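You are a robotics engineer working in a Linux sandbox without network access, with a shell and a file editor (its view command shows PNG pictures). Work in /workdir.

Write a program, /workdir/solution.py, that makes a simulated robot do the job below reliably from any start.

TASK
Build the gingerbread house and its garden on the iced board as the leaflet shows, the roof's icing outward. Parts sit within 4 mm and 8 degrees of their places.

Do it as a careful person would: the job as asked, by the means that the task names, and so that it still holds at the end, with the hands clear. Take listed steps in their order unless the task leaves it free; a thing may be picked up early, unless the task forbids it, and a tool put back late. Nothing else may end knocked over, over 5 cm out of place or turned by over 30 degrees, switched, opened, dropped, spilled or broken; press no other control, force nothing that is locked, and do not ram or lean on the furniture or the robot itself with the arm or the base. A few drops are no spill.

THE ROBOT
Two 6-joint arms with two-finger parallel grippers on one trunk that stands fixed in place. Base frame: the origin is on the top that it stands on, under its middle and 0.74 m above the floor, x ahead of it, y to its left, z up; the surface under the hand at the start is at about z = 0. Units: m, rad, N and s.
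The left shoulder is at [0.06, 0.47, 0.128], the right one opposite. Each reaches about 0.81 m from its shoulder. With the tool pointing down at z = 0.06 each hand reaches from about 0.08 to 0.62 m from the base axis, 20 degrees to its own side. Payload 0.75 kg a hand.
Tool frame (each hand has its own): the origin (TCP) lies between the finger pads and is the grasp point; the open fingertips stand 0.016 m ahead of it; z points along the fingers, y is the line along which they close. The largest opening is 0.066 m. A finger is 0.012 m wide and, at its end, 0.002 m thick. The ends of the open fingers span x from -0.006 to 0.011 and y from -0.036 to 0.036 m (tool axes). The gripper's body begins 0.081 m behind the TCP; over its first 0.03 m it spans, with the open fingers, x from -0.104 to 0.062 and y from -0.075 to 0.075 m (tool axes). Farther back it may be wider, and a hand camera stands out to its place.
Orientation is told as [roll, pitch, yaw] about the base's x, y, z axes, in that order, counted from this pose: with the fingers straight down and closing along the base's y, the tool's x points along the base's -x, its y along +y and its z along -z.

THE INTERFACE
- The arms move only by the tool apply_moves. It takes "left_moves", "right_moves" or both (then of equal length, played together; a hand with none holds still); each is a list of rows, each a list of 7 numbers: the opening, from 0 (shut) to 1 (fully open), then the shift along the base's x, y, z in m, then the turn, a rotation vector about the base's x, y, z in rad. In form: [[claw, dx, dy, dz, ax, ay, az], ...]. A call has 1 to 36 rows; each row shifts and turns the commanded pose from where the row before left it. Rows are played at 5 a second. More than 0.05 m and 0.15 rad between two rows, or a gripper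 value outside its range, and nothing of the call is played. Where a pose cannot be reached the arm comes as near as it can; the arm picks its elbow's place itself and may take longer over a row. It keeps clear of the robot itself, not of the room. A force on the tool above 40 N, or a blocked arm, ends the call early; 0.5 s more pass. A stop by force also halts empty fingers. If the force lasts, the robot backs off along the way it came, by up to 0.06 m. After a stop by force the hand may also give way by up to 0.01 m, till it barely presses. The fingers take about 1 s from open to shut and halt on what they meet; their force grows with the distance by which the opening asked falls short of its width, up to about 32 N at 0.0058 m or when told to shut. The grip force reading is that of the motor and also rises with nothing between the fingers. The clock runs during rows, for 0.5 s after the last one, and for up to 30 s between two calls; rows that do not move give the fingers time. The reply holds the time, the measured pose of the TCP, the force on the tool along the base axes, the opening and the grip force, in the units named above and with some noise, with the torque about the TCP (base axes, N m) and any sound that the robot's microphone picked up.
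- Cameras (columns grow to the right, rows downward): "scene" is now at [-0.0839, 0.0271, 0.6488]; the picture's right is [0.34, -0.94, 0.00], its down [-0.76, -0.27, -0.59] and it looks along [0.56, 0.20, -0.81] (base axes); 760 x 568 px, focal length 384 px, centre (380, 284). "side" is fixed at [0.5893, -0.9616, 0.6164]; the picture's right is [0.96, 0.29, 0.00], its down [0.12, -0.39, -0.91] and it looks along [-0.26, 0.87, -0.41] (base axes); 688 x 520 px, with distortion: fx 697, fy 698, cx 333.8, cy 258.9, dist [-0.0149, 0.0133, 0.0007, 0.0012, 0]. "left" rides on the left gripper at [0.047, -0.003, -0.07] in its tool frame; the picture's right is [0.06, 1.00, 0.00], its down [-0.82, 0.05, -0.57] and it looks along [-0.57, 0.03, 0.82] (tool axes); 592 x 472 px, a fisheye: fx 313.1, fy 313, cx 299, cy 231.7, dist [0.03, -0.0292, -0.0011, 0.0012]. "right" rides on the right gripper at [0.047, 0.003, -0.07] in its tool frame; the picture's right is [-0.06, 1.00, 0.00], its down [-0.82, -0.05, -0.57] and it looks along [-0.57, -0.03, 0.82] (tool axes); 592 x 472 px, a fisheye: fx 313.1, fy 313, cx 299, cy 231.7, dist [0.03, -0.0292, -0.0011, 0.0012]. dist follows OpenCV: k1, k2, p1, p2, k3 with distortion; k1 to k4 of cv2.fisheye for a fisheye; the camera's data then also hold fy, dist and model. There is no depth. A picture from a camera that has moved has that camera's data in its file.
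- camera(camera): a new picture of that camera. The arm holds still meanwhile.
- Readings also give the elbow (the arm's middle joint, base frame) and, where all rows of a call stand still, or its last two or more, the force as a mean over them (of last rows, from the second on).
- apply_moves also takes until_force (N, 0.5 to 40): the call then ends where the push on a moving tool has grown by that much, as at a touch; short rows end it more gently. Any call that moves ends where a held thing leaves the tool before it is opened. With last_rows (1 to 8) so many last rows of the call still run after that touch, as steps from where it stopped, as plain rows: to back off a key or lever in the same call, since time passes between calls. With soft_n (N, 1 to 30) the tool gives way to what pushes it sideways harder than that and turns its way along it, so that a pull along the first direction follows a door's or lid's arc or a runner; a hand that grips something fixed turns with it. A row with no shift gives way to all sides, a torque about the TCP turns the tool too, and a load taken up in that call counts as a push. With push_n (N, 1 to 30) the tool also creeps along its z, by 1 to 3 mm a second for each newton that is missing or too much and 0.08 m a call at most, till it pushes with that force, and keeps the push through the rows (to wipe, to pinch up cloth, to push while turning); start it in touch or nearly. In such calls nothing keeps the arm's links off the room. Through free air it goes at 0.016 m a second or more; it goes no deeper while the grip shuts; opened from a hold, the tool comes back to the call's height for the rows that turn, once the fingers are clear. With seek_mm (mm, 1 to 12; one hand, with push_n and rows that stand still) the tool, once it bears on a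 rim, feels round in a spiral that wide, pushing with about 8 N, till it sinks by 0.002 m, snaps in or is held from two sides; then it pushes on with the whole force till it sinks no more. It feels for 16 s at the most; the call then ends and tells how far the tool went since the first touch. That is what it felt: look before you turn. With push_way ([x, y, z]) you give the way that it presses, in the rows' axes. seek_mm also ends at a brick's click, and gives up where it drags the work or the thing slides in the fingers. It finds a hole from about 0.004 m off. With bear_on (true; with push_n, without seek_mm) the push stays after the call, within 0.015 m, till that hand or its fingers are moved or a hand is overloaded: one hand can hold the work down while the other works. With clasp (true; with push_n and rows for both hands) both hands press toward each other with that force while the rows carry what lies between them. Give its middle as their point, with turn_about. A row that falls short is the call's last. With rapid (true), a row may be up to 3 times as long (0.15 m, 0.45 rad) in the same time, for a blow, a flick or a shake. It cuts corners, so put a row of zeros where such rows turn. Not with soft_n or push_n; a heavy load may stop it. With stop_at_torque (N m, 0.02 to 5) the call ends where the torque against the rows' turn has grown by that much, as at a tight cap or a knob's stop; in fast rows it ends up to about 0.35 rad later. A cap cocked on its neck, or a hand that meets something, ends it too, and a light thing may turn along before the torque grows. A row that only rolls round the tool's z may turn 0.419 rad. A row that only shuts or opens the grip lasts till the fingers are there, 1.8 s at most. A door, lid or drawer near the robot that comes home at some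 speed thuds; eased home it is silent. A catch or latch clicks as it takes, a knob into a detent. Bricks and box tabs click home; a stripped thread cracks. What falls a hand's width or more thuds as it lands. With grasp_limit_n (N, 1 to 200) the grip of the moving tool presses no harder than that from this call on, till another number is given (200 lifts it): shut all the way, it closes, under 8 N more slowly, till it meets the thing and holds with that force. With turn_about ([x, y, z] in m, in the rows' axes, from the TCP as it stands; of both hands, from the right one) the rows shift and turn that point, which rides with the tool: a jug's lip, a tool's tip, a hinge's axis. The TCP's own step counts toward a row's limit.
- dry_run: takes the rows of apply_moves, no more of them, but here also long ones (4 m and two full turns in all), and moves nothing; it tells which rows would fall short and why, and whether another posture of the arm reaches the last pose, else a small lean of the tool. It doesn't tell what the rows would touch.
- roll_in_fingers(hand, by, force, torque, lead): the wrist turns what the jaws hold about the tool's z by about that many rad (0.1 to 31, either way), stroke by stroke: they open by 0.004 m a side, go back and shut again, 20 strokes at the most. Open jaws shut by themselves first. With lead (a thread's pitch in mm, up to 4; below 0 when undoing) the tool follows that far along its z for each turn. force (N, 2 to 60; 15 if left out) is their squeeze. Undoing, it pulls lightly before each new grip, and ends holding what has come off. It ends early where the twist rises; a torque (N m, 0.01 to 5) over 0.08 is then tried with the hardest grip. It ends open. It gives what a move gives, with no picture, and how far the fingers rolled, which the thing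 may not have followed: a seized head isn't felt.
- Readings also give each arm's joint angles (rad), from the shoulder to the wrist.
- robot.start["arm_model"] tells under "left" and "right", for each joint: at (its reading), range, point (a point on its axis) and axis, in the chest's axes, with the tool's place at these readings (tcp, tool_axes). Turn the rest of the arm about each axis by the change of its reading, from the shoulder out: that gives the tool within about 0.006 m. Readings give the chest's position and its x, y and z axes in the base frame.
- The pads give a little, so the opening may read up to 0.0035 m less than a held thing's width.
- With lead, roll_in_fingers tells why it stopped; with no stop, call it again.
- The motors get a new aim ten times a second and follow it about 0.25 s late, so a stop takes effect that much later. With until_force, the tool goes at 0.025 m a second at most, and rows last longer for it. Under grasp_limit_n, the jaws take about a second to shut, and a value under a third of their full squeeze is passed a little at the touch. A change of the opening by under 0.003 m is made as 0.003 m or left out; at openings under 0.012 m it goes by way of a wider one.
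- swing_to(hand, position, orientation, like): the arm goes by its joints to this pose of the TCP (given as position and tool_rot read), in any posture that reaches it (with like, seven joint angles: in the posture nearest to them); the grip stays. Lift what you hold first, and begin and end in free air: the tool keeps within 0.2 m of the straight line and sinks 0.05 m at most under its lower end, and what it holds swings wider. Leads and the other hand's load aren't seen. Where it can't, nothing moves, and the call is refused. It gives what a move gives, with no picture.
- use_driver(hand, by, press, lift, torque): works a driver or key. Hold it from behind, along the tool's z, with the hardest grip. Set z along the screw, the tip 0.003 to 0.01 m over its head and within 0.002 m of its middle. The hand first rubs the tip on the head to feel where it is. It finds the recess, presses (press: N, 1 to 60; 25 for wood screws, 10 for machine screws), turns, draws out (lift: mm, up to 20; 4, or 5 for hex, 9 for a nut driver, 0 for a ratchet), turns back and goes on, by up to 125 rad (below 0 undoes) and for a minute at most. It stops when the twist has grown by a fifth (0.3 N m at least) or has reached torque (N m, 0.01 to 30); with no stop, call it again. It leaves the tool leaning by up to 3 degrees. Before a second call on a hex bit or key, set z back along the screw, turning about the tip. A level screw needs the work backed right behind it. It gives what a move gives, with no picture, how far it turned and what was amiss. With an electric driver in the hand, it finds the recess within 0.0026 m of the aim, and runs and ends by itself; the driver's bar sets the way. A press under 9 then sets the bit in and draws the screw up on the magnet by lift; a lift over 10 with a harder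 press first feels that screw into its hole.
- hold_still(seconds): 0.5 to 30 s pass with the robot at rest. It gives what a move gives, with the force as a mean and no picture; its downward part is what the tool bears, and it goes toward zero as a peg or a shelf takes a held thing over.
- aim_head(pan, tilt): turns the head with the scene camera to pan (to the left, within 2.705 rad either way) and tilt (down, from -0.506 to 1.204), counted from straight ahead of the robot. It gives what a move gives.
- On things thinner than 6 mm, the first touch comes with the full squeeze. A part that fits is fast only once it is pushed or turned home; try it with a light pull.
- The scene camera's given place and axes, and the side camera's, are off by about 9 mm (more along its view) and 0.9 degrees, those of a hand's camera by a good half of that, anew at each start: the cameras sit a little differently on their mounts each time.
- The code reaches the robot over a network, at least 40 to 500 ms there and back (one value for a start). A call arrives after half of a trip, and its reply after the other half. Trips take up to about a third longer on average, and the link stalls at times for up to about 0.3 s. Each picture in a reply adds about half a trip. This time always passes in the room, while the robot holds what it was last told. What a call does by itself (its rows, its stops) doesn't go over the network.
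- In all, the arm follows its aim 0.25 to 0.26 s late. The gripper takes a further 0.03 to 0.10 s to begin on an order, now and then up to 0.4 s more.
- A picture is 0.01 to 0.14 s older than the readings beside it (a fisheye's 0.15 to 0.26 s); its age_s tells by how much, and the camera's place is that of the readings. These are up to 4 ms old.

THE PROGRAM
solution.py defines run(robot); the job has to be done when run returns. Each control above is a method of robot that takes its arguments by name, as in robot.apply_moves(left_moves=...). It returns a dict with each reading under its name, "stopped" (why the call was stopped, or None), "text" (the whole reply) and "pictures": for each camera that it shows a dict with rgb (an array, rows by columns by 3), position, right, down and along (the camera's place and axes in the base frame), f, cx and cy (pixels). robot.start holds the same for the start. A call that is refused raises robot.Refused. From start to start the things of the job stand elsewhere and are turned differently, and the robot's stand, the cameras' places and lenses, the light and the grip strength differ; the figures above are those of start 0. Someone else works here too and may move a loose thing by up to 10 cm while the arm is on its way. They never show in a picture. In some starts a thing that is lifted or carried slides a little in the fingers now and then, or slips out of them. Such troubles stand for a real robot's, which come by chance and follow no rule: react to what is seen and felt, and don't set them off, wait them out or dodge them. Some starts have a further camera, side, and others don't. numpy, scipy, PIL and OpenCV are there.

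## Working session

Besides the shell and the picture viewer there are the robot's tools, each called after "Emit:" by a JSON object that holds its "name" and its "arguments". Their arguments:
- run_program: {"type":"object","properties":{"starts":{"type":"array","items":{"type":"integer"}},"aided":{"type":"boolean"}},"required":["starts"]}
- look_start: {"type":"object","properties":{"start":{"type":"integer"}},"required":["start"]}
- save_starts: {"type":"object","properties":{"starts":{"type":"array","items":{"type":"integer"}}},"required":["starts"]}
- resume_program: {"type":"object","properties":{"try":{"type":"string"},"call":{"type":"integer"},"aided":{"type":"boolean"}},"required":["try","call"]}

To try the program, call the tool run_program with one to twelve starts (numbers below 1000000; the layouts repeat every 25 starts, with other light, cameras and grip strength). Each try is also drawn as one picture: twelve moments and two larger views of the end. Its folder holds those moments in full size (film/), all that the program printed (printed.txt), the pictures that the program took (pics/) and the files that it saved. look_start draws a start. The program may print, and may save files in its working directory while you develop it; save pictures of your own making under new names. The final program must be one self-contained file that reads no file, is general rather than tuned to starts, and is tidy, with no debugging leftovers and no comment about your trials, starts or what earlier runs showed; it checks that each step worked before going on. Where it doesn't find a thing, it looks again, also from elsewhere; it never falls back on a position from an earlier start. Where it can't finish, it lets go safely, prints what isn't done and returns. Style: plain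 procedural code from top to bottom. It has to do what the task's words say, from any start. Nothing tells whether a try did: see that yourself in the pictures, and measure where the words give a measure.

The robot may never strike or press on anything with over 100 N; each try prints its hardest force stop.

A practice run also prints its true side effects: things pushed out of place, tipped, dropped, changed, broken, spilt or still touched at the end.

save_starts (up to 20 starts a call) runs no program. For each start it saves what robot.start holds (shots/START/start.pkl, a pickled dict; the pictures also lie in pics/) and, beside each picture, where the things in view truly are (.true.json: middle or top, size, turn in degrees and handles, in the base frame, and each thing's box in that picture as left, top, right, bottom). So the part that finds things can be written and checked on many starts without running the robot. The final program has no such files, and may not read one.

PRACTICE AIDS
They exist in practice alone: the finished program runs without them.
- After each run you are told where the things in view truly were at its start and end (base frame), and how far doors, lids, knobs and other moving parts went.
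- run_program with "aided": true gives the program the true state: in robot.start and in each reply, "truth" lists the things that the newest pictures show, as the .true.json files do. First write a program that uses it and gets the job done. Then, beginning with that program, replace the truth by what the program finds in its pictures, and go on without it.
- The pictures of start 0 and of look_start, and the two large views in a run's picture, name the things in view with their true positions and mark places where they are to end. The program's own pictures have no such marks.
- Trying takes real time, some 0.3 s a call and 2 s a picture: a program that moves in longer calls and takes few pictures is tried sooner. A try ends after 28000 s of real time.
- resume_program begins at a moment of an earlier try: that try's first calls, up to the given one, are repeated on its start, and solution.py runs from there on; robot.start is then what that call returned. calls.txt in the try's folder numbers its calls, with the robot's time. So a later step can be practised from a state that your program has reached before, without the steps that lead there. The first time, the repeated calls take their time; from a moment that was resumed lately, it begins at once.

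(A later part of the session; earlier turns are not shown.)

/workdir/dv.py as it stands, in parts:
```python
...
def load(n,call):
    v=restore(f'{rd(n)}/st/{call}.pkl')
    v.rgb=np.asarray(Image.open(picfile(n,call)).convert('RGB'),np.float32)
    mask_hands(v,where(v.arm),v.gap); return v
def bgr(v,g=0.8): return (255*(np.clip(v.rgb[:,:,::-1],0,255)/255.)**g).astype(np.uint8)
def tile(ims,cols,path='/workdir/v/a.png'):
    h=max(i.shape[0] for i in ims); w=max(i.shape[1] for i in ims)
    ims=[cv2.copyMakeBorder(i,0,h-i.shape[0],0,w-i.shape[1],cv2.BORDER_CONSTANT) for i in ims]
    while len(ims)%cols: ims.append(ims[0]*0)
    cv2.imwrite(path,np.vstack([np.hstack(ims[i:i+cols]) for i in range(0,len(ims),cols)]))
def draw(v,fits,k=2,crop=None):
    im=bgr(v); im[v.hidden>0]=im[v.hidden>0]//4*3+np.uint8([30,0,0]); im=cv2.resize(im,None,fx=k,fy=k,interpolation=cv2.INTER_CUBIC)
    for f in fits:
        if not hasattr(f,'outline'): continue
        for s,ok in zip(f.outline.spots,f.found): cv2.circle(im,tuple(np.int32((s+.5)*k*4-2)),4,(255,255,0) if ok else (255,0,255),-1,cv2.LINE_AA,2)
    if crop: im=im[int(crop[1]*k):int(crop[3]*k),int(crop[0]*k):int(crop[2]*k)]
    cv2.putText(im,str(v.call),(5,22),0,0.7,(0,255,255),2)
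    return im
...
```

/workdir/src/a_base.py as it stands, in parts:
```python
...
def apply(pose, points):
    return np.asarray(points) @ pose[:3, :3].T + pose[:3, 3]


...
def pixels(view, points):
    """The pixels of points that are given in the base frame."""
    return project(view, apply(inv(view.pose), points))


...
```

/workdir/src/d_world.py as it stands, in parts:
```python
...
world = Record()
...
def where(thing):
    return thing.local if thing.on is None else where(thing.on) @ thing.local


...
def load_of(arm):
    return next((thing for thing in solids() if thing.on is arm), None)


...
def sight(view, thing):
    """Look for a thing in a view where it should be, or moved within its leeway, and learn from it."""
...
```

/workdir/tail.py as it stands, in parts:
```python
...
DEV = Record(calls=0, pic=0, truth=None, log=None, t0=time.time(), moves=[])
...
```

View /workdir/runs/014_start15/film.png

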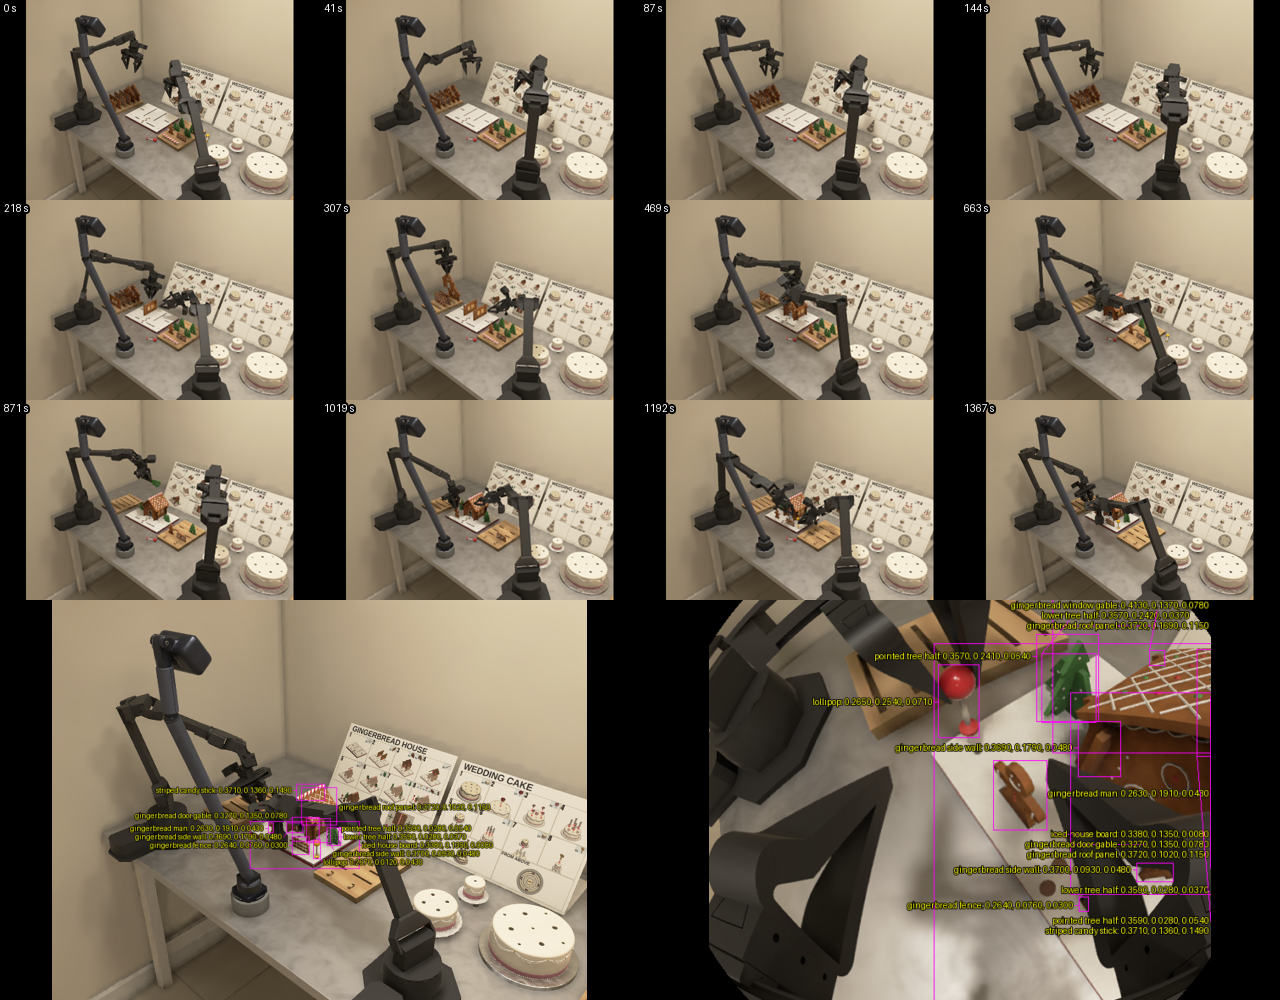

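```bash
cd /workdir; grep -E "CK|RESULT|INSERT|REPLY|spot|closed" runs/014_start15/log.txt | cut -c1-170
```

```text
[39]   spot 36 yellow lollipop True 60/0.94 [ 380.7 -249.1   11.8]
[39]   spot 36 red lollipop True 57/0.93 [159.  -26.7  15.3]
[40] === CK 40 surveyed t 123
[40] === CK 40 take side wall left grip [  0.3   0.   74.7   0.  180.    0. ] cost 0.3 t 125
[48]    closed 0.0048 23.3
[50] === CK 50 set_down side wall left q [-0.8  0.3  1.7  0.   1.2 -0.8] t 141
[68] INSERT side wall True [-0.9  0.6  0.4 -0.1  1.3  0.2]
[72] RESULT side wall [-0.3  0.  -0.4 -0.1 -0.2  0.3]
[72] === CK 72 take side wall left grip [  0.3   0.   74.7   0.  180.    0. ] cost 0.2 t 185
[81]    closed 0.0047 23.2
[83] === CK 83 set_down side wall left q [-0.9  0.5  1.3 -0.   1.3 -0.9] t 198
[101] INSERT side wall True [-0.1  0.2  1.6  0.2  1.1 -0.2]
[105] RESULT side wall [-0.2  0.8 -0.   0.3  0.1  0.1]
[105] === CK 105 take door gable left grip [  1.1   0.  116.3   0.  180.    0. ] cost 0.2 t 247
[114]    closed 0.0053 22.8
[116] === CK 116 set_down door gable left q [-0.9  0.2  1.6 -0.   1.3 -2.5] t 265
[132] INSERT door gable True [-0.1 -0.1  1.5 -0.2  0.2  0.4]
[136] RESULT door gable [-0.3 -0.1  0.3  0.1  0.2  0.2]
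[136] === CK 136 take window gable left grip [  0.9   0.  116.2   0.  180.    0. ] cost 0.2 t 307
[145]    closed 0.0048 23.4
[147] === CK 147 set_down window gable left q [-0.8  0.4  1.2 -0.   1.5  0.8] t 324
[165] INSERT window gable True [-1.   0.2  1.7  0.5 -0.   0.1]
[169] RESULT window gable [-0.7 -0.7  0.2  0.1  0.1  0.1]
[169] === CK 169 take roof panel left grip [  0.8   0.   78.    0.  180.    0. ] cost 0.2 t 370
[177]    closed 0.0044 23.2
[179] === CK 179 set_down roof panel left q [-0.9  0.4  1.3  0.2  1.8  2.2] t 385
[198] RESULT roof panel [-1.3  0.1 -0.8  0.1 -0.5  0.3]
[198] === CK 198 take roof panel left grip [  0.8   0.   78.  180.    0.    0. ] cost 0.2 t 424
[208]    closed 0.0048 22.9
[210] === CK 210 set_down roof panel left q [-0.8  0.2  1.5 -0.2  1.2  2.4] t 445
[229] RESULT roof panel [ 1.2  0.6 -0.1  0.  -0.2  0.1]
[229] === CK 229 take candy stick left grip [-3.4  0.  59.1  0.  75.   0. ] cost 2.0 t 494
[239]    closed 0.0107 23.3
[241] === CK 241 set_down candy stick left q [-0.8  0.4  1.2 -0.2  1.7  2.4] t 511
[254] RESULT candy stick [0. 0. 0. 0. 0. 0.]
[254] === CK 254 take lower tree half left grip [ -1.    0.   31.8 178.5   0.   23.5] cost 1.1 t 534
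[264]    closed 0.0052 23.3
[266] === CK 266 set_down lower tree half left q [-0.5  0.1  2.1 -0.3  0.8 -1.9] t 553
[285] INSERT lower tree half True [-1.3  1.6 -0.2  0.2  0.   0.3]
[289] RESULT lower tree half [-1.3  1.1  0.2  0.2  1.   0. ]
[289] === CK 289 take lower tree half right grip [ -1.    0.   31.8 178.5   0.   23.5] cost 0.8 t 601
[297]    closed 0.0053 22.7
[299] === CK 299 set_down lower tree half right q [1.  0.7 1.2 0.2 1.1 2.5] t 616
[315] INSERT lower tree half True [-0.3 -6.   0.9 -0.3  0.7 -0.7]
[319] RESULT lower tree half [ 0.7 -0.5  0.4 -0.4 -0.5 -0.7]
[319] === CK 319 take pointed tree half left grip [   1.8    0.    63.2   -0.  -150.    -0. ] cost 0.7 t 668
[329]    closed 0.0053 23.2
[331] === CK 331 hand_over pointed tree half grip [-12.2   0.   20.3 166.3   0.   68.9] t 686
[343]    closed 0.004 23.2
[346] === CK 346 hand_over pointed tree half grip [   1.8    0.    63.2   -0.  -150.    -0. ] t 723
[360]    closed 0.004 23.0
[363] === CK 363 set_down pointed tree half left q [-1.  -0.1  2.3  0.8  0.7  1.6] t 760
[381] INSERT pointed tree half True [ 0.6  0.6 -0.6  0.1 -0.1  0.1]
[385] RESULT pointed tree half [-0.2 -0.2 -0.2  0.3  0.5  1. ]
[385] === CK 385 take pointed tree half right grip [ -1.8   0.   63.2   0.  150.    0. ] cost 0.6 t 805
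[393]    closed 0.0049 22.9
[395] === CK 395 set_down pointed tree half right q [ 1.2  0.7  1.1 -0.5  1.2  1.3] t 818
[411] INSERT pointed tree half True [ 0.1 -0.2  0.4  0.3 -0.2  0.2]
[415] RESULT pointed tree half [-0.3 -0.2 -0.3 -0.1 -0.   0.2]
[415] === CK 415 take gingerbread man left grip [   0.     0.    61.9 -178.5   -0.    23.5] cost 0.4 t 859
[426]    closed 0.0049 22.8
[428] === CK 428 set_down gingerbread man left q [-0.9 -0.   2.2 -0.2  0.8  0.8] t 879
[446] INSERT gingerbread man True [-1.2 -0.8 -0.2 -0.2  0.2  0.5]
[450] RESULT gingerbread man [ 0.4 -0.  -0.1 -0.2  0.7  0.1]
[450] === CK 450 take fence right grip [   4.     0.    34.8   -0.  -165.    -0. ] cost 0.5 t 930
[459]    closed 0.0049 22.4
[461] === CK 461 set_down fence right q [1.2 0.7 1.2 0.1 1.  2.7] t 947
[479] INSERT fence False [-1.8  0.7  7.9  0.  -0.7  0.6]
[494] INSERT fence True [ 0.6  0.8  0.5  0.  -0.  -0.2]
[498] RESULT fence [ 0.1 -0.1  0.4 -0.2  0.1 -0.7]
[498] === CK 498 take yellow lollipop right grip [ -3.    0.   32.8   0.  120.    0. ] cost 0.8 t 1025
[506]    closed 0.0029 22.7
[508] === CK 508 set_down yellow lollipop right q [ 0.8  0.6  1.7  1.3  1.  -2.2] t 1043
[524] INSERT yellow lollipop False [ 4.2 -2.4  6.9 -0.8 -3.9 -0.2]
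[537] INSERT yellow lollipop True [-0.1  0.6  0.2  0.3  0.2 -0.1]
[541] RESULT yellow lollipop [ 0.5 -0.6  1.1 -0.6 -0.2  0. ]
[541] === CK 541 take red lollipop right grip [ -3.5   0.   31.  127.3   0.  127.3] cost 0.5 t 1117
[551]    closed 0.0031 22.9
[553] === CK 553 hand_over red lollipop grip [  0.   0.  57. 180.   0.   0.] t 1140
[565]    closed 0.02 22.8
[568] === CK 568 set_down red lollipop left q [-0.8 -0.1  2.2  0.   1.  -2.4] t 1175
[585] INSERT red lollipop False [-0.2  1.1  5.5  0.6  5.5 -0.5]
[599] INSERT red lollipop False [-0.7  0.9  5.5 -0.8  2.9  0.6]
[612] INSERT red lollipop False [-2.2  0.1  5.9 -3.5  4.3  0.7]
    ck(f'set_down {part.name} {hold.arm.name} q {hold.q}'); g(part, hold); say('RESULT', part.name, min((mm(inv(part.goal) @ part.local @ l) for l in likenesses(part.shap
```

```bash
cd /workdir; cat > lg <<'E'
#!/bin/bash
# lg run from to
d=$(ls -d /workdir/runs/$1* | head -1)
awk -v a=$2 -v b=$3 '{n=substr($1,2,length($1)-2)+0} n>=a && n<=b' $d/log.txt | sed -E 's/ +/ /g; s/\[ /[/g; s/\. / /g; s/\.\]/]/g; s/-0 /0 /g' | cut -c1-${4:-150}
E
chmod +x lg; ./lg 014 40 72; ./lg 014 305 319;  ./lg 014 568 614
```

```text
[40] left offsets [-0.7 0.1 -0.1 1.4 3 -2.5] sd [0.1 0.1 0.1 0.1 0.1 0.1]
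[40] right offsets [0.3 -0.1 0.3 -1 1.8 -0.5] sd [0.1 0.1 0.1 0.1 0.1 0.1]
[40] board [327.7 133.5 0.2 0.1 0 -89.2]
[40] rack [309.2 399.4 0.3 0 0 -94.6]
[40] tray [310.4 -125.7 -0.1 0 0 -92.6]
[40] leaflet [528 26 0 0 0 -90]
[40] leaflet [524 -280 0 0 0 -93]
[40] === CK 40 surveyed t 123
[40] === CK 40 take side wall left grip [0.3 0 74.7 0 180 0 ] cost 0.3 t 125
[42] travel left [209.2 404.5 126.1] err [1.1 -0.1 -1.1 0 -0.1 0.2] cpu 0.1
[43] sight 43l rack ok 326/0.84 s1 [-0.5 0.6 0.4 0.1 0 0.1]
[43] sight 43l side wall ok 133/0.76 133/0.76 133/0.76 134/0.77 s1 [-0.2 -0.2 -0.1 0 0 0.1]
[44] glide l err [1.9 0.6 1.9 0.6 0.2 -0.2] F [0.2, -0.4, 4.9]
[45] glide l err [0.6 0.3 -0.5 -0.2 0 -0.1] F [5.1, -1.6, 2.6]
[46] glide l err [0.2 -0.5 0.8 -0.1 0.1 0 ] F [1.0, 0.5, 5.0]
[47] sight 47l rack ok 199/0.86 s0 [0 0.1 -0.1 0 0 0 ]
[47] sight 47l side wall ok 110/0.90 s0 [0.1 0 -0.1 0.1 0 0 ]
[48] closed 0.0048 23.3
[49] glide l err [-0.3 -0.5 -1.3 -0.3 -0.1 -0.1] F [0.7, -0.5, -7.0]
[50] glide l err [1.1 0 0.8 -0.1 0 0.6] F [1.2, -0.5, -6.6]
[50] === CK 50 set_down side wall left q [-0.8 0.3 1.7 0 1.2 -0.8] t 141
[52] travel left [361.2 176.8 116.2] err [1.8 -0.2 0.8 0 -0.1 0.2] cpu 0.1
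[53] travel right [391.3 93.1 101.4] err [-12 -5.3 5 -0.5 -2.7 1.9] cpu 0.1
[54] sight 54r board ok 286/0.98 s6 [0.9 -0.5 -0.2 -0.2 0 0.1]
[54] sight 54r side wall ok 185/0.91 s7 [-0.2 0.1 -3.8 0.4 0.1 0 ]
[55] sight 55l board ok 201/0.95 s3 [-0.6 0.6 -0.6 0.1 0.2 0.1]
[55] sight 55l side wall ok 129/0.96 s2 [-0.1 -0.2 0.1 -0.1 -0.1 0 ]
[56] glide l err [1.9 -0.8 -0.3 -0.1 0 -0.1] F [-8.6, 7.9, -2.4]
[57] glide l err [1.3 -0.4 -0.4 0.3 -0.2 0 ] F [7.1, -6.7, 0.4]
[58] sight 58l board ok 200/0.97 s0 [-0.1 -0.1 0 0 0 0 ]
[58] sight 58l side wall ok 133/0.99 s1 [0 -0.1 0 -0.1 0 0 ]
[59] glide l err [0.2 0.3 -0.1 -0.1 0.2 0.2] F [1.3, -1.9, 4.3]
[60] glide l err [-0.2 0.8 -1 0.2 -0.1 -0.1] F [5.0, -4.0, -2.3]
[61] glide l err [-0.3 0.7 -0.8 0.1 -0.1 -0.1] F [0.4, 0.2, -5.7]
[62] sight 62l board ok 194/0.97 s1 [0 0.3 0 0 0 0 ]
[62] sight 62l side wall ok 105/0.79 112/0.84 112/0.84 125/0.93 s54 [1.8 -1.1 -1.4 -0.8 -1.3 0 ]
[63] glide l* err [-0.8 -0.1 0.7 -0.2 0.2 0.2] F [-8.7, 7.3, -2.9]
[64] glide l* err [-1.6 0.2 -0.3 0 0.2 0.2] F [-7.9, 6.8, -2.3]
[65] glide l* err [0.4 -0.2 -1.7 0 0.2 0.2] F [10.8, -8.1, -1.0]
[66] glide l* err [1.1 0.1 0.1 -0.2 -0.2 0.3] F [9.2, -8.0, 1.8]
[67] glide l* err [1.1 0.1 1.1 -0.2 -0.2 0.3] F [-2.6, 2.6, -0.4]
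[68] sight 68r board ok 230/1.00 s1 [0 0.3 0 0 0 0 ]
[68] sight 68r side wall ok 123/0.84 126/0.86 s4 [-1.8 0.5 0.3 0.2 1.5 -0.1]
[68] INSERT side wall True [-0.9 0.6 0.4 -0.1 1.3 0.2]
[70] glide l err [-0.3 0.4 1.3 -0.1 0.2 0 ] F [0.7, -0.7, -6.2]
[71] sight 71l board ok 210/0.98 s1 [-0.4 -0.1 0 0 0.1 0 ]
[71] sight 71l side wall ok 128/0.95 s1 [-0.4 -0.1 -0.1 -0.1 -0.2 0.4]
[72] sight 72r board ok 236/0.99 s1 [0 0 -0.1 0 0 0 ]
[72] sight 72r side wall ok 153/0.95 s6 [0.1 0.2 -0.3 0 0.1 -0.1]
[72] RESULT side wall [-0.3 0 -0.4 -0.1 -0.2 0.3]
[72] === CK 72 take side wall left grip [0.3 0 74.7 0 180 0 ] cost 0.2 t 185
[305] glide r err [0.3 -1 -0.1 -0.2 -0.2 0.4] F [-8.1, -13.4, -1.0]
[306] sight 306r board ok 98/0.98 s1 [0.2 0 -0.2 0 0 0 ]
[306] sight 306r lower tree half ok 32/1.00 s3 [0.1 0 0 0 -0.1 0 ]
[307] glide r err [-0.2 0.6 0.3 0.1 -0.1 -0.1] F [1.7, 2.3, 3.2]
[308] glide r err [-0.3 0.1 0.2 0 0.1 -0.2] F [-8.7, -14.4, -0.8]
[309] sight 309r board ok 92/0.96 s2 [0.2 0.1 0.1 0 0 0 ]
[309] sight 309r lower tree half ok 26/0.81 30/0.91 s3 [0.1 0.1 -0.1 0.1 -0.1 -0.3]
[310] glide r* err [0.9 -0.1 1.8 -0.2 -0.1 -0.2] F [0.3, 0.3, 3.6]
[311] glide r* err [-0.3 -0.3 -1 -0.1 -0.1 0 ] F [-8.6, -14.6, -1.0]
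[312] glide r* err [-0.7 -0.2 -0.7 -0.1 0.4 -0.4] F [8.7, 15.3, -1.1]
[313] glide r* err [-0.1 -0.2 1.2 -0.3 0.3 -0.5] F [8.2, 13.9, 0.2]
[314] glide r* err [0 -0.1 1.9 -0.4 0 -0.7] F [-0.5, 1.3, 5.7]
[315] sight 315l board ok 99/0.71 104/0.75 104/0.75 104/0.75 s88 [0.2 -5.8 0 0 0 -0.1]
[315] sight 315l lower tree half ok 26/0.87 s1 [-0.6 0.1 0 0 0.7 -0.1]
[315] INSERT lower tree half True [-0.3 -6 0.9 -0.3 0.7 -0.7]
[317] glide r err [-0.9 -1.6 3.9 0.1 -0.4 0.1] F [1.2, 2.9, -6.6]
[318] sight 318r board ok 42/0.29 135/0.84 135/0.84 134/0.83 s82 [0.3 6 0.6 0 0.1 0.1]
[318] sight 318r lower tree half ok 72/0.92 s2 [-0.7 0.5 0.3 0.4 0.1 -0.8]
[319] sight 319l board ok 125/0.75 111/0.71 125/0.75 110/0.71 s2 [-0.3 0.1 0.1 -0.1 0 0.1]
[319] sight 319l lower tree half ok 66/0.97 s4 [0.1 -0.1 0.2 0 0.5 0.1]
[319] RESULT lower tree half [0.7 -0.5 0.4 -0.4 -0.5 -0.7]
[319] === CK 319 take pointed tree half left grip [1.8 0 63.2 0 -150 0 ] cost 0.7 t 668
[568] travel right [289.4 -295.5 272.4] err [10.6 4.5 -2.4 -3.8 1.8 -2.2] cpu 0.0
[568] === CK 568 set_down red lollipop left q [-0.8 -0.1 2.2 0 1 -2.4] t 1175
[571] travel left [254.3 261.2 100.2] err [-0.3 0.3 0.3 0.2 0.1 0.1] cpu 0.1
[573] travel right [205.5 154.9 139.6] err [-15.4 -4.2 5.9 -1.2 -3.2 -2.2] cpu 0.1
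[574] sight 574r board ok 133/0.74 133/0.74 133/0.74 132/0.73 s12 [-1 0.4 -1.3 -0.1 -0.1 0.1]
[574] sight 574r red lollipop ok 31/0.76 31/0.76 31/0.76 32/0.78 s4 [2.5 -1.3 -0.4 -0.4 -2.3 -0.8]
[575] sight 575l board ok 98/0.77 98/0.77 98/0.77 98/0.77 s6 [-1.6 -0.4 -0.7 -0.2 0.2 0.3]
[575] sight 575l red lollipop NO 24/0.55 25/0.56 24/0.55 25/0.56
[576] glide l err [-0.4 0.3 -0.3 -0.2 0.2 0.1] F [-4.1, 4.1, -1.3]
[577] sight 577l board ok 82/0.75 82/0.75 82/0.75 82/0.75 s1 [-0.2 0.1 0 0 0 0.1]
[577] sight 577l red lollipop NO 21/0.48 22/0.50 21/0.48 24/0.55
[578] glide l err [0 0.4 1.4 0 -0.1 0 ] F [1.9, -0.3, 4.2]
[579] glide l err [-0.7 -0.4 -0.7 0 0 0 ] F [1.5, -0.6, 4.7]
[580] glide l err [-0.1 0.2 -0.1 0 -0.1 0 ] F [-5.1, 5.2, -2.9]
[581] sight 581l board ok 80/0.76 80/0.76 80/0.76 80/0.76 s0 [-0.1 0 0 0 0 0 ]
[581] sight 581l red lollipop NO 23/0.53 22/0.50 25/0.57 23/0.52
[582] glide l* err [1.3 0.1 2.3 0.1 -0.3 0.4] F [-2.1, 3.7, 10.6]
[583] glide l* err [6 1.7 5.6 0.7 -1.2 0 ] F [-1.8, -1.6, 19.3]
[584] glide l* err [6.2 2.2 6.5 1 -1 -0.1] F [1.0, -2.4, 22.0]
[585] sight 585r board ok 135/0.77 135/0.77 135/0.77 135/0.77 s7 [0.3 0.4 -0.5 0 -0.1 -0.1]
[585] sight 585r red lollipop ok 30/0.86 s24 [-6.1 -0.6 0.1 -0.4 6.5 -0.3]
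[585] INSERT red lollipop False [-0.2 1.1 5.5 0.6 5.5 -0.5]
[586] glide l err [-0.4 -0.3 0.9 0.2 0.1 0 ] F [7.3, -6.9, 1.2]
[587] travel right [217.5 175 119.6] err [-4 -0.3 0.1 0.6 -1.2 0.1] cpu 0.0
[588] sight 588r board ok 124/0.81 124/0.81 124/0.81 124/0.81 s2 [0.3 -0.7 -0.3 -0.1 0 0 ]
[588] sight 588r red lollipop ok 30/0.70 29/0.69 29/0.69 26/0.62 s6 [-0.3 0.6 1.2 0.2 0.2 -0.6]
[589] glide l err [0.9 1 -1.1 0.1 -0.2 0.6] F [-0.4, 0.4, 1.8]
[590] glide l err [0.7 0.4 1.7 0.1 -0.2 -0.5] F [0.6, 0.2, -6.2]
[591] sight 591l board ok 85/0.73 84/0.73 84/0.73 84/0.73 s3 [-0.9 0.4 0 0.1 0.1 0.1]
[591] sight 591l red lollipop ok 26/0.63 26/0.63 24/0.59 26/0.63 s33 [-0.1 1.6 -1.4 1.4 0.6 1.5]
[592] glide l err [-0.1 0.2 -0.1 -0.3 0.3 0.4] F [0.6, -1.3, 4.8]
[593] glide l err [-0.4 -0.3 -0.8 0 0.1 -0.1] F [5.3, -5.1, -0.8]
[594] glide l err [0.5 0.9 0.4 0.1 -0.1 -0.2] F [1.0, 0.6, -7.3]
[595] sight 595l board ok 76/0.70 76/0.70 76/0.70 76/0.70 s1 [-0.3 0.1 0.1 0 0 0 ]
[595] sight 595l red lollipop ok 25/0.61 25/0.61 26/0.63 26/0.63 s1 [0 0 -0.1 0 -0.1 0.2]
[596] glide l* err [0.7 0.5 1.2 0.1 -0.3 0 ] F [1.5, -0.2, 9.2]
[597] glide l* err [3.4 1.6 5 0.4 -0.9 0.1] F [-0.1, 0.6, 15.9]
[598] glide l* err [4.8 2.5 6 0.9 -0.9 0.1] F [0.5, 0.0, 18.0]
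[599] sight 599r board ok 125/0.83 125/0.83 125/0.83 125/0.83 s1 [0.3 -0.1 -0.1 0 0 0.1]
[599] sight 599r red lollipop ok 30/0.71 29/0.67 30/0.71 30/0.71 s15 [-5.1 -1.8 0.8 -1.7 3.8 0.5]
[599] INSERT red lollipop False [-0.7 0.9 5.5 -0.8 2.9 0.6]
[600] glide l err [0.2 -0.4 -0.2 0.3 0.1 0.2] F [0.6, -2.2, -5.8]
[601] sight 601r board ok 122/0.81 122/0.81 122/0.81 122/0.81 s0 [0 0 -0.1 0 0 0 ]
[601] sight 601r red lollipop ok 32/0.73 36/0.82 36/0.80 36/0.80 s21 [1.5 -0.7 0.8 -0.4 -0.6 1.3]
[602] glide l err [-0.7 0.8 0.6 -0.2 0 0.1] F [0.1, -0.3, 4.7]
[603] glide l err [0.1 -0.5 0.2 -0.1 0.1 0 ] F [-0.4, -1.0, 4.1]
[604] sight 604l board ok 77/0.69 79/0.70 79/0.70 79/0.70 s2 [-0.2 -0.5 0.1 -0.1 0 0 ]
[604] sight 604l red lollipop NO 19/0.46 21/0.51 22/0.54 21/0.51
[605] glide l err [-0.4 -0.2 0.4 0 0.1 0 ] F [1.0, -0.5, 5.2]
[606] glide l err [-0.1 -0.5 -0.6 0.1 0 -0.1] F [2.5, -1.5, 4.1]
[607] glide l err [0.4 -2 -0.5 -0.4 -0.3 -0.2] F [-5.8, 4.4, -2.0]
[608] sight 608l board ok 73/0.70 73/0.70 73/0.70 73/0.70 s2 [-0.4 0.1 0 0 0 0 ]
[608] sight 608l red lollipop NO 18/0.45 22/0.56 22/0.54 22/0.54
[609] glide l* err [1.1 0 2 0.4 -0.2 -0.1] F [-4.8, 4.6, 12.5]
[610] glide l* err [5.1 4.4 5.5 1.1 -1.3 0.4] F [2.3, -2.4, 14.0]
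[611] glide l* err [4.1 5.1 6 1.3 -1 0.3] F [1.2, -1.4, 15.9]
[612] sight 612r board ok 126/0.84 126/0.84 126/0.84 126/0.84 s0 [0.1 0 0 0 0 0 ]
[612] sight 612r red lollipop ok 17/0.40 29/0.66 29/0.66 29/0.66 s28 [-6.2 -4.9 1.1 -4.8 5.3 0.3]
[612] INSERT red lollipop False [-2.2 0.1 5.9 -3.5 4.3 0.7]
[613] glide l err [-1.1 0.9 -1.1 0.4 0.4 0.3] F [6.1, -5.9, 0.0]
[614] sight 614r board ok 124/0.82 124/0.82 124/0.82 124/0.82 s0 [0 0 0 0 0 -0]
[614] sight 614r red lollipop ok 28/0.62 30/0.67 31/0.69 30/0.67 s8 [-0.4 -0.7 -1.1 -0.4 -0.3 1.1]
[614] Traceback (most recent call last):
```

```bash
cd /workdir; grep -E "sight" runs/014_start15/log.txt | grep -E " NO |s[1-9][0-9]+ |[ -][2-9]\.[0-9]" | sed -E 's/ +/ /g; s/\[ /[/g; s/\. / /g; s/\.\]/]/g; s/-0 /0 /g; s/^\[[0-9]+\] sight//' | awk '$1+0>40 && $1+0<574' | cut -c1-130
cat > sv.py <<'E'
# sv.py run k cols call[:thing[,thing]][@size] ...   overlays of fits, cropped around the first thing
from dv import *
n=sys.argv[1]; cols=int(sys.argv[2]); ims=[]
for a in sys.argv[3:]:
    a,_,size=a.partition('@'); c,_,names=a.partition(':'); v=load(n,int(c)); fs=[]
    things=[(load_of(world.arms[0]) or load_of(world.arms[1])) if x=='h' else world.board if x=='b' else world.tray if x=='t' else world.rack if x=='r' else world.parts[int(x)] for x in names.split(',') if x]
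    for t in things:
        DEV.fits=[]; sight(v,t); fs.append(max(DEV.fits,key=lambda e:e.count*e.share))
    if size:
        m=pixels(v,apply(where(things[0]),things[0].shape.surface)); m=(m.min(0)+m.max(0))/2; r=int(size)/2; m=np.clip(m,r,(592-r,472-r))
        crop=(m[0]-r,m[1]-r,m[0]+r,m[1]+r); ims.append(draw(v,fs,400/int(size),crop))
    else: ims.append(draw(v,fs,1))
tile(ims,cols)
E
python3 sv.py 014 3 315:b 318:b 575:b 585:b 62:h 309:h,b > /dev/null; cp v/a.png v/b.png; python3 sv.py 014 4 574:h@140 585:h@140 588:h@140 601:h@140 575:h@220 591:h@220 514:h@140 524:h@140 >/dev/null
```

```text
 54r side wall ok 185/0.91 s7 [-0.2 0.1 -3.8 0.4 0.1 0 ]
 62l side wall ok 105/0.79 112/0.84 112/0.84 125/0.93 s54 [1.8 -1.1 -1.4 -0.8 -1.3 0 ]
 89l side wall ok 111/0.84 118/0.88 s25 [-1 -1.4 -0.9 -1.1 0.7 -0.4]
 91l side wall ok 105/0.75 112/0.77 112/0.77 109/0.75 s25 [2.5 -0.7 -1.1 -0.5 -1.9 0.3]
 95l side wall ok 100/0.91 s13 [0.3 0.2 -0.1 0.1 -0.4 -0.2]
 101r side wall ok 106/0.90 s17 [-1.8 0.9 2.1 0.4 1.1 -0.1]
 120r board ok 191/0.91 s17 [-2.3 -1.2 0.1 -0.2 0.1 -0.1]
 120r door gable ok 170/0.89 s3 [-2.1 -0.1 1.6 -0.2 0.3 0.4]
 215r roof panel ok 88/0.96 s8 [0 0.4 -4.2 0.1 -0.2 0.1]
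 233l candy stick NO 103/0.50 103/0.50 103/0.50 100/0.48
 238l tray NO 146/0.49 151/0.51 149/0.51 149/0.50
 238l candy stick NO 94/0.46 92/0.45 91/0.45 92/0.45
 244r candy stick NO 35/0.21 32/0.20 32/0.20 35/0.21
 245l candy stick NO 48/0.32 45/0.30 48/0.32 48/0.32
 247l candy stick NO 61/0.40 60/0.39 60/0.39 60/0.41
 253l candy stick NO 99/0.48 100/0.49 98/0.48 96/0.47
 254r candy stick NO 81/0.37 48/0.34 86/0.37 74/0.36
 271r lower tree half ok 51/0.93 s18 [1 -1.5 -5.6 -0.3 0.1 -0.4]
 275l board NO 51/0.71 51/0.72 51/0.72 51/0.72
 279l board NO 48/0.71 48/0.71 48/0.71 48/0.71
 315l board ok 99/0.71 104/0.75 104/0.75 104/0.75 s88 [0.2 -5.8 0 0 0 -0.1]
 318r board ok 42/0.29 135/0.84 135/0.84 134/0.83 s82 [0.3 6 0.6 0 0.1 0.1]
 349l pointed tree half ok 44/0.79 44/0.79 44/0.79 44/0.79 s9 [-1.3 2.4 1.2 0.7 0.8 -0.1]
 359l pointed tree half ok 35/0.62 35/0.62 35/0.62 38/0.78 s96 [1 0.5 -0.4 0.4 -4.9 0 ]
 368r pointed tree half ok 78/0.86 s8 [-0.2 -0.3 0.1 0 3.1 0.8]
 369l board NO 49/0.86 48/0.84 48/0.84 48/0.84
 369l pointed tree half ok 24/0.65 24/0.65 24/0.65 24/0.69 s11 [0.3 -0.5 -0.6 -0.1 0 -0.4]
 372l board NO 49/0.86 49/0.86 49/0.86 49/0.86
 376l board NO 52/0.90 52/0.90 52/0.90 52/0.90
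 384l pointed tree half NO 36/0.56 35/0.55 35/0.55 40/0.60
 399l board NO 60/0.68 60/0.68 60/0.68 59/0.67
 400r board NO 60/1.00 60/1.00 60/1.00 60/1.00
 402r board NO 63/1.00 63/1.00 63/1.00 62/1.00
 406r board NO 64/1.00 64/1.00 64/1.00 64/1.00
 411l board NO 47/0.60 48/0.62 48/0.62 58/0.42
 411l pointed tree half NO 15/0.45 15/0.45 15/0.45 9/0.24
 415l board NO 47/0.61 47/0.62 47/0.62 47/0.61
 415l pointed tree half NO 29/0.59 29/0.59 28/0.58 29/0.59
 433l gingerbread man ok 40/0.93 s19 [-0.2 -0.7 -0.9 -0.6 0.7 -0.5]
 440l board NO 68/0.70 68/0.70 68/0.70 68/0.70
 450r gingerbread man ok 43/0.98 s11 [0.1 -0.4 -0.3 0.2 0.1 0.3]
 479l fence ok 25/0.76 27/0.82 27/0.84 26/0.90 s10 [2 0.2 -0.1 -0.1 -1.8 0.2]
 484r fence ok 36/0.69 37/0.71 38/0.73 38/0.73 s22 [-0.8 -0.1 0.7 -0.1 -0.1 0.1]
 498l board NO 72/0.55 72/0.55 72/0.55 72/0.55
 501r yellow lollipop ok 44/0.83 45/0.83 44/0.83 45/0.82 s20 [-0.2 1.1 2.2 -0.4 3.5 0.1]
 505r yellow lollipop NO 33/0.59 31/0.55 31/0.55 33/0.57
 512l board NO 96/0.58 96/0.58 96/0.58 94/0.59
 512l yellow lollipop ok 33/0.80 33/0.80 33/0.80 32/0.78 s11 [6.8 0.2 -0.6 0.1 -5.4 0.1]
 513r yellow lollipop ok 22/0.58 22/0.61 22/0.59 24/0.65 s32 [-4 -0.4 0.5 -0.7 4.9 0 ]
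 516r board NO 95/0.59 93/0.58 95/0.59 97/0.60
 520r board NO 93/0.55 90/0.54 94/0.55 76/0.50
 524l board NO 88/0.57 88/0.57 88/0.57 83/0.55
 524l yellow lollipop ok 26/0.74 27/0.75 27/0.75 28/0.78 s12 [3.4 -0.5 0.1 -0.2 -3.4 0 ]
 526l yellow lollipop ok 26/0.72 26/0.72 26/0.72 27/0.75 s16 [1.2 0.4 0.2 0.2 -0.8 0 ]
 529r board NO 89/0.55 88/0.54 88/0.54 88/0.54
 529r yellow lollipop NO 21/0.54 23/0.59 22/0.56 23/0.59
 533r board NO 91/0.54 90/0.54 90/0.54 74/0.49
 537l board NO 90/0.57 90/0.57 90/0.57 84/0.57
 540r board NO 90/0.52 89/0.51 89/0.51 81/0.49
 541l board NO 104/0.56 104/0.56 104/0.56 97/0.55
 541l yellow lollipop ok 49/0.78 44/0.70 44/0.70 44/0.70 s18 [1.6 0.4 -0.3 0.5 -0.1 -0.2]
 545r red lollipop ok 41/0.60 47/0.73 47/0.75 46/0.74 s26 [-0.3 -1.1 -2.6 0.4 4.9 0 ]
 557l red lollipop ok 25/0.83 26/0.87 s13 [2.7 2 0.3 0.3 -5.7 0.2]
 560l red lollipop ok 28/1.00 s10 [-1 0.7 -0.5 -0.2 -0.5 0.1]Traceback (most recent call last):
  File "/workdir/sv.py", line 5, in <module>
    a,_,size=a.partition('@'); c,_,names=a.partition(':'); v=load(n,int(c)); fs=[]
                                                             ~~~~^^^^^^^^^^
  File "/workdir/dv.py", line 14, in load
    v=restore(f'{rd(n)}/st/{call}.pkl')
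  File "/workdir/tail.py", line 31, in restore
    d, extra = _U(open(path, 'rb')).load(); vars(world).clear(); vars(world).update(d); return extra
                  ~~~~^^^^^^^^^^^^
FileNotFoundError: [Errno 2] No such file or directory: '/workdir/runs/014_start15/st/514.pkl'
```

View /workdir/v/b.png

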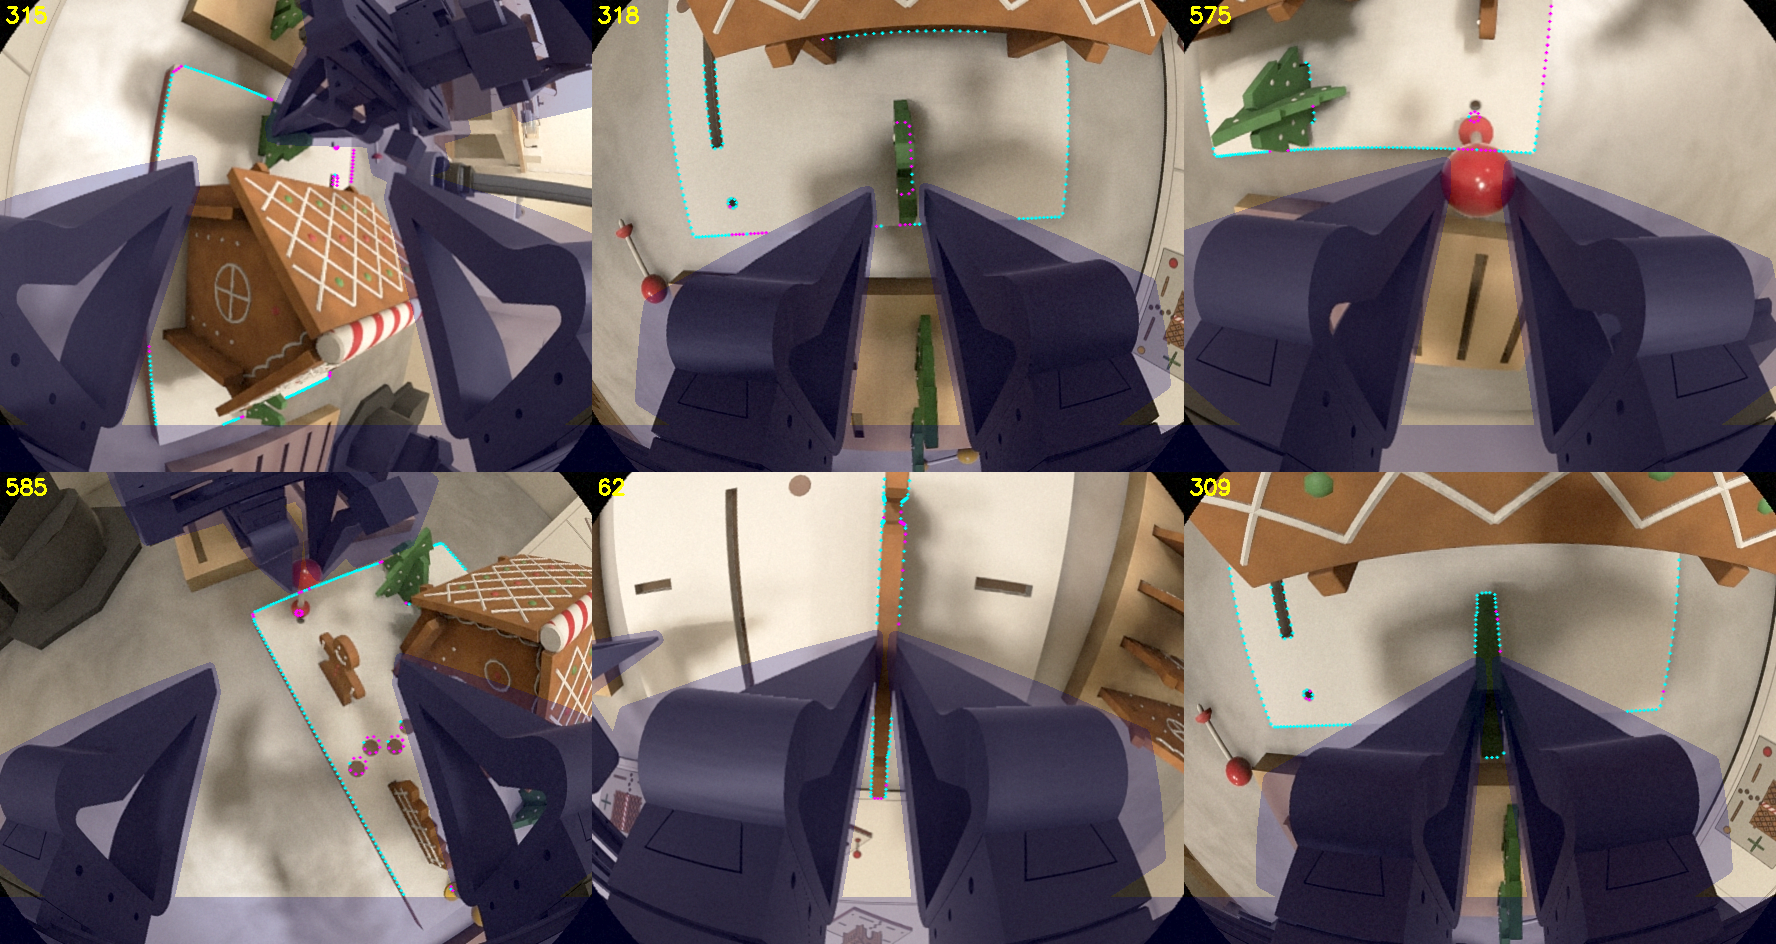

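View /workdir/v/a.png

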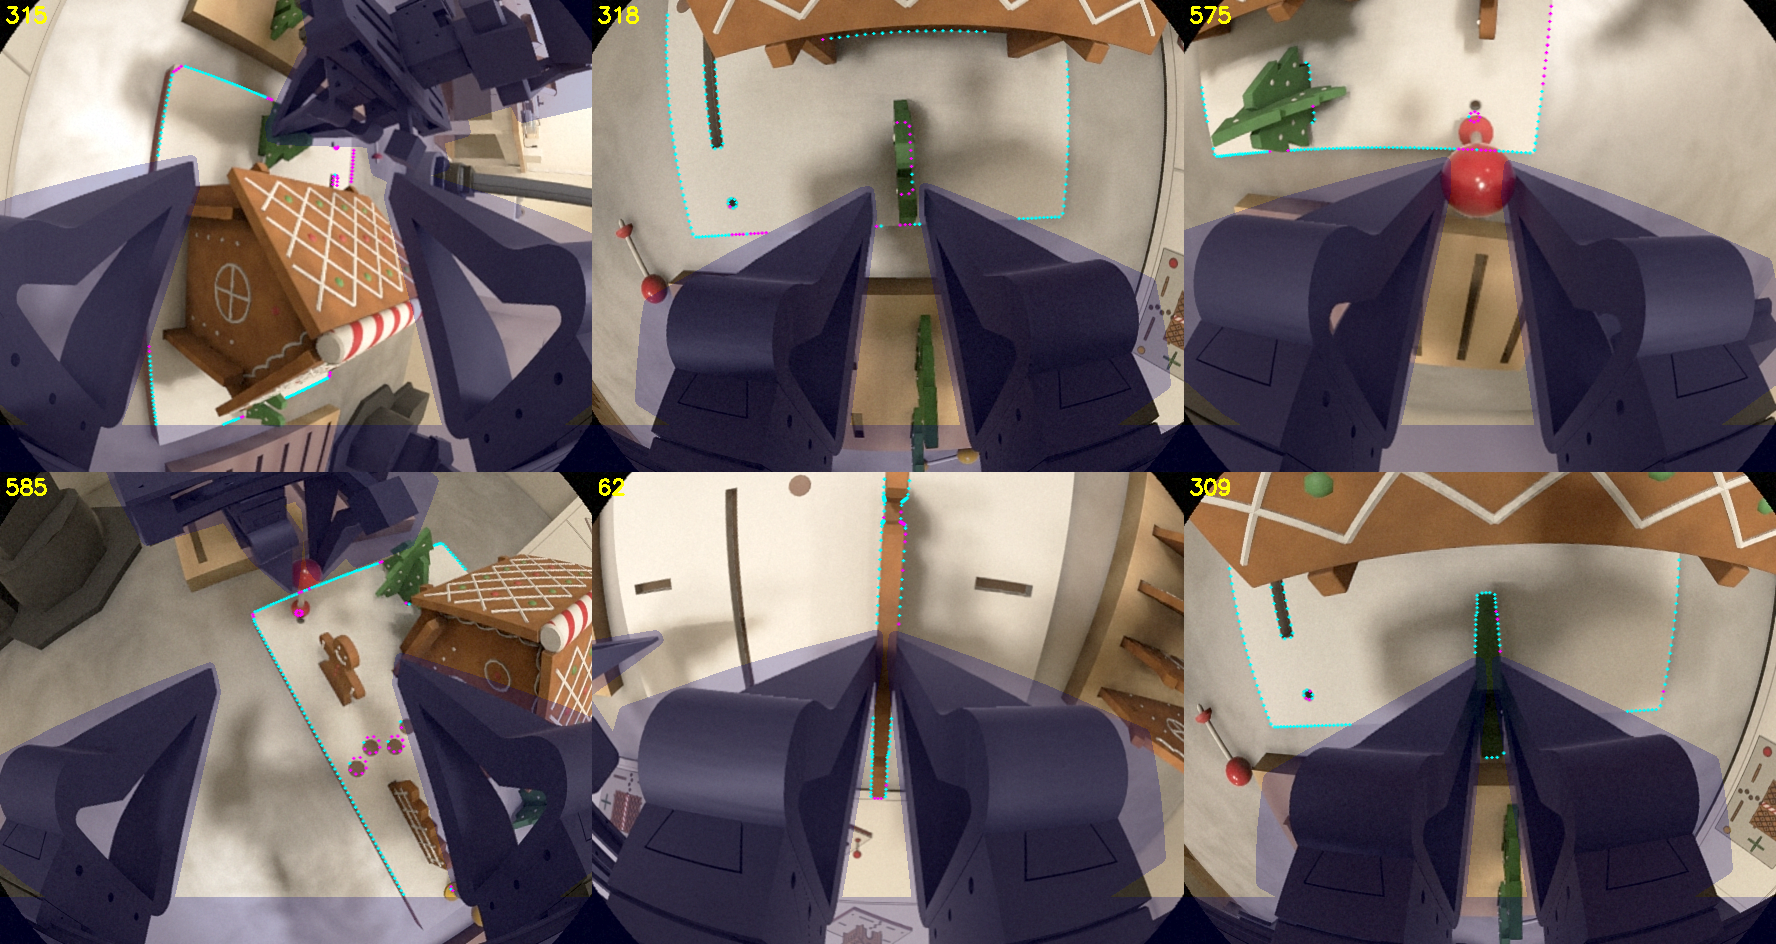

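```bash
cd /workdir; python3 - <<'E'
from dv import *
ims=[]
def crop(c,x,y,r):
    v=load(14,c); im=bgr(v)[max(0,y-r):y+r,max(0,x-r):x+r]; return cv2.resize(im,(400,400),interpolation=cv2.INTER_CUBIC)
def at(c,part,r):
    v=load(14,c); p=world.parts[part]; m=pixels(v,apply(where(p),(0,0,.034))); return crop(c,int(m[0]),int(m[1]),r)
ims=[crop(315,170,100,50),crop(585,380,380,50),crop(54,200,200,150),at(588,-1,60),at(601,-1,60),at(512,-2,60),at(501,-2,90),at(545,-1,90),at(557,-1,60),at(541,-2,60),at(513,-2,110),at(233,6,130)]
tile(ims,4)
E
```

```text
(no output)
```

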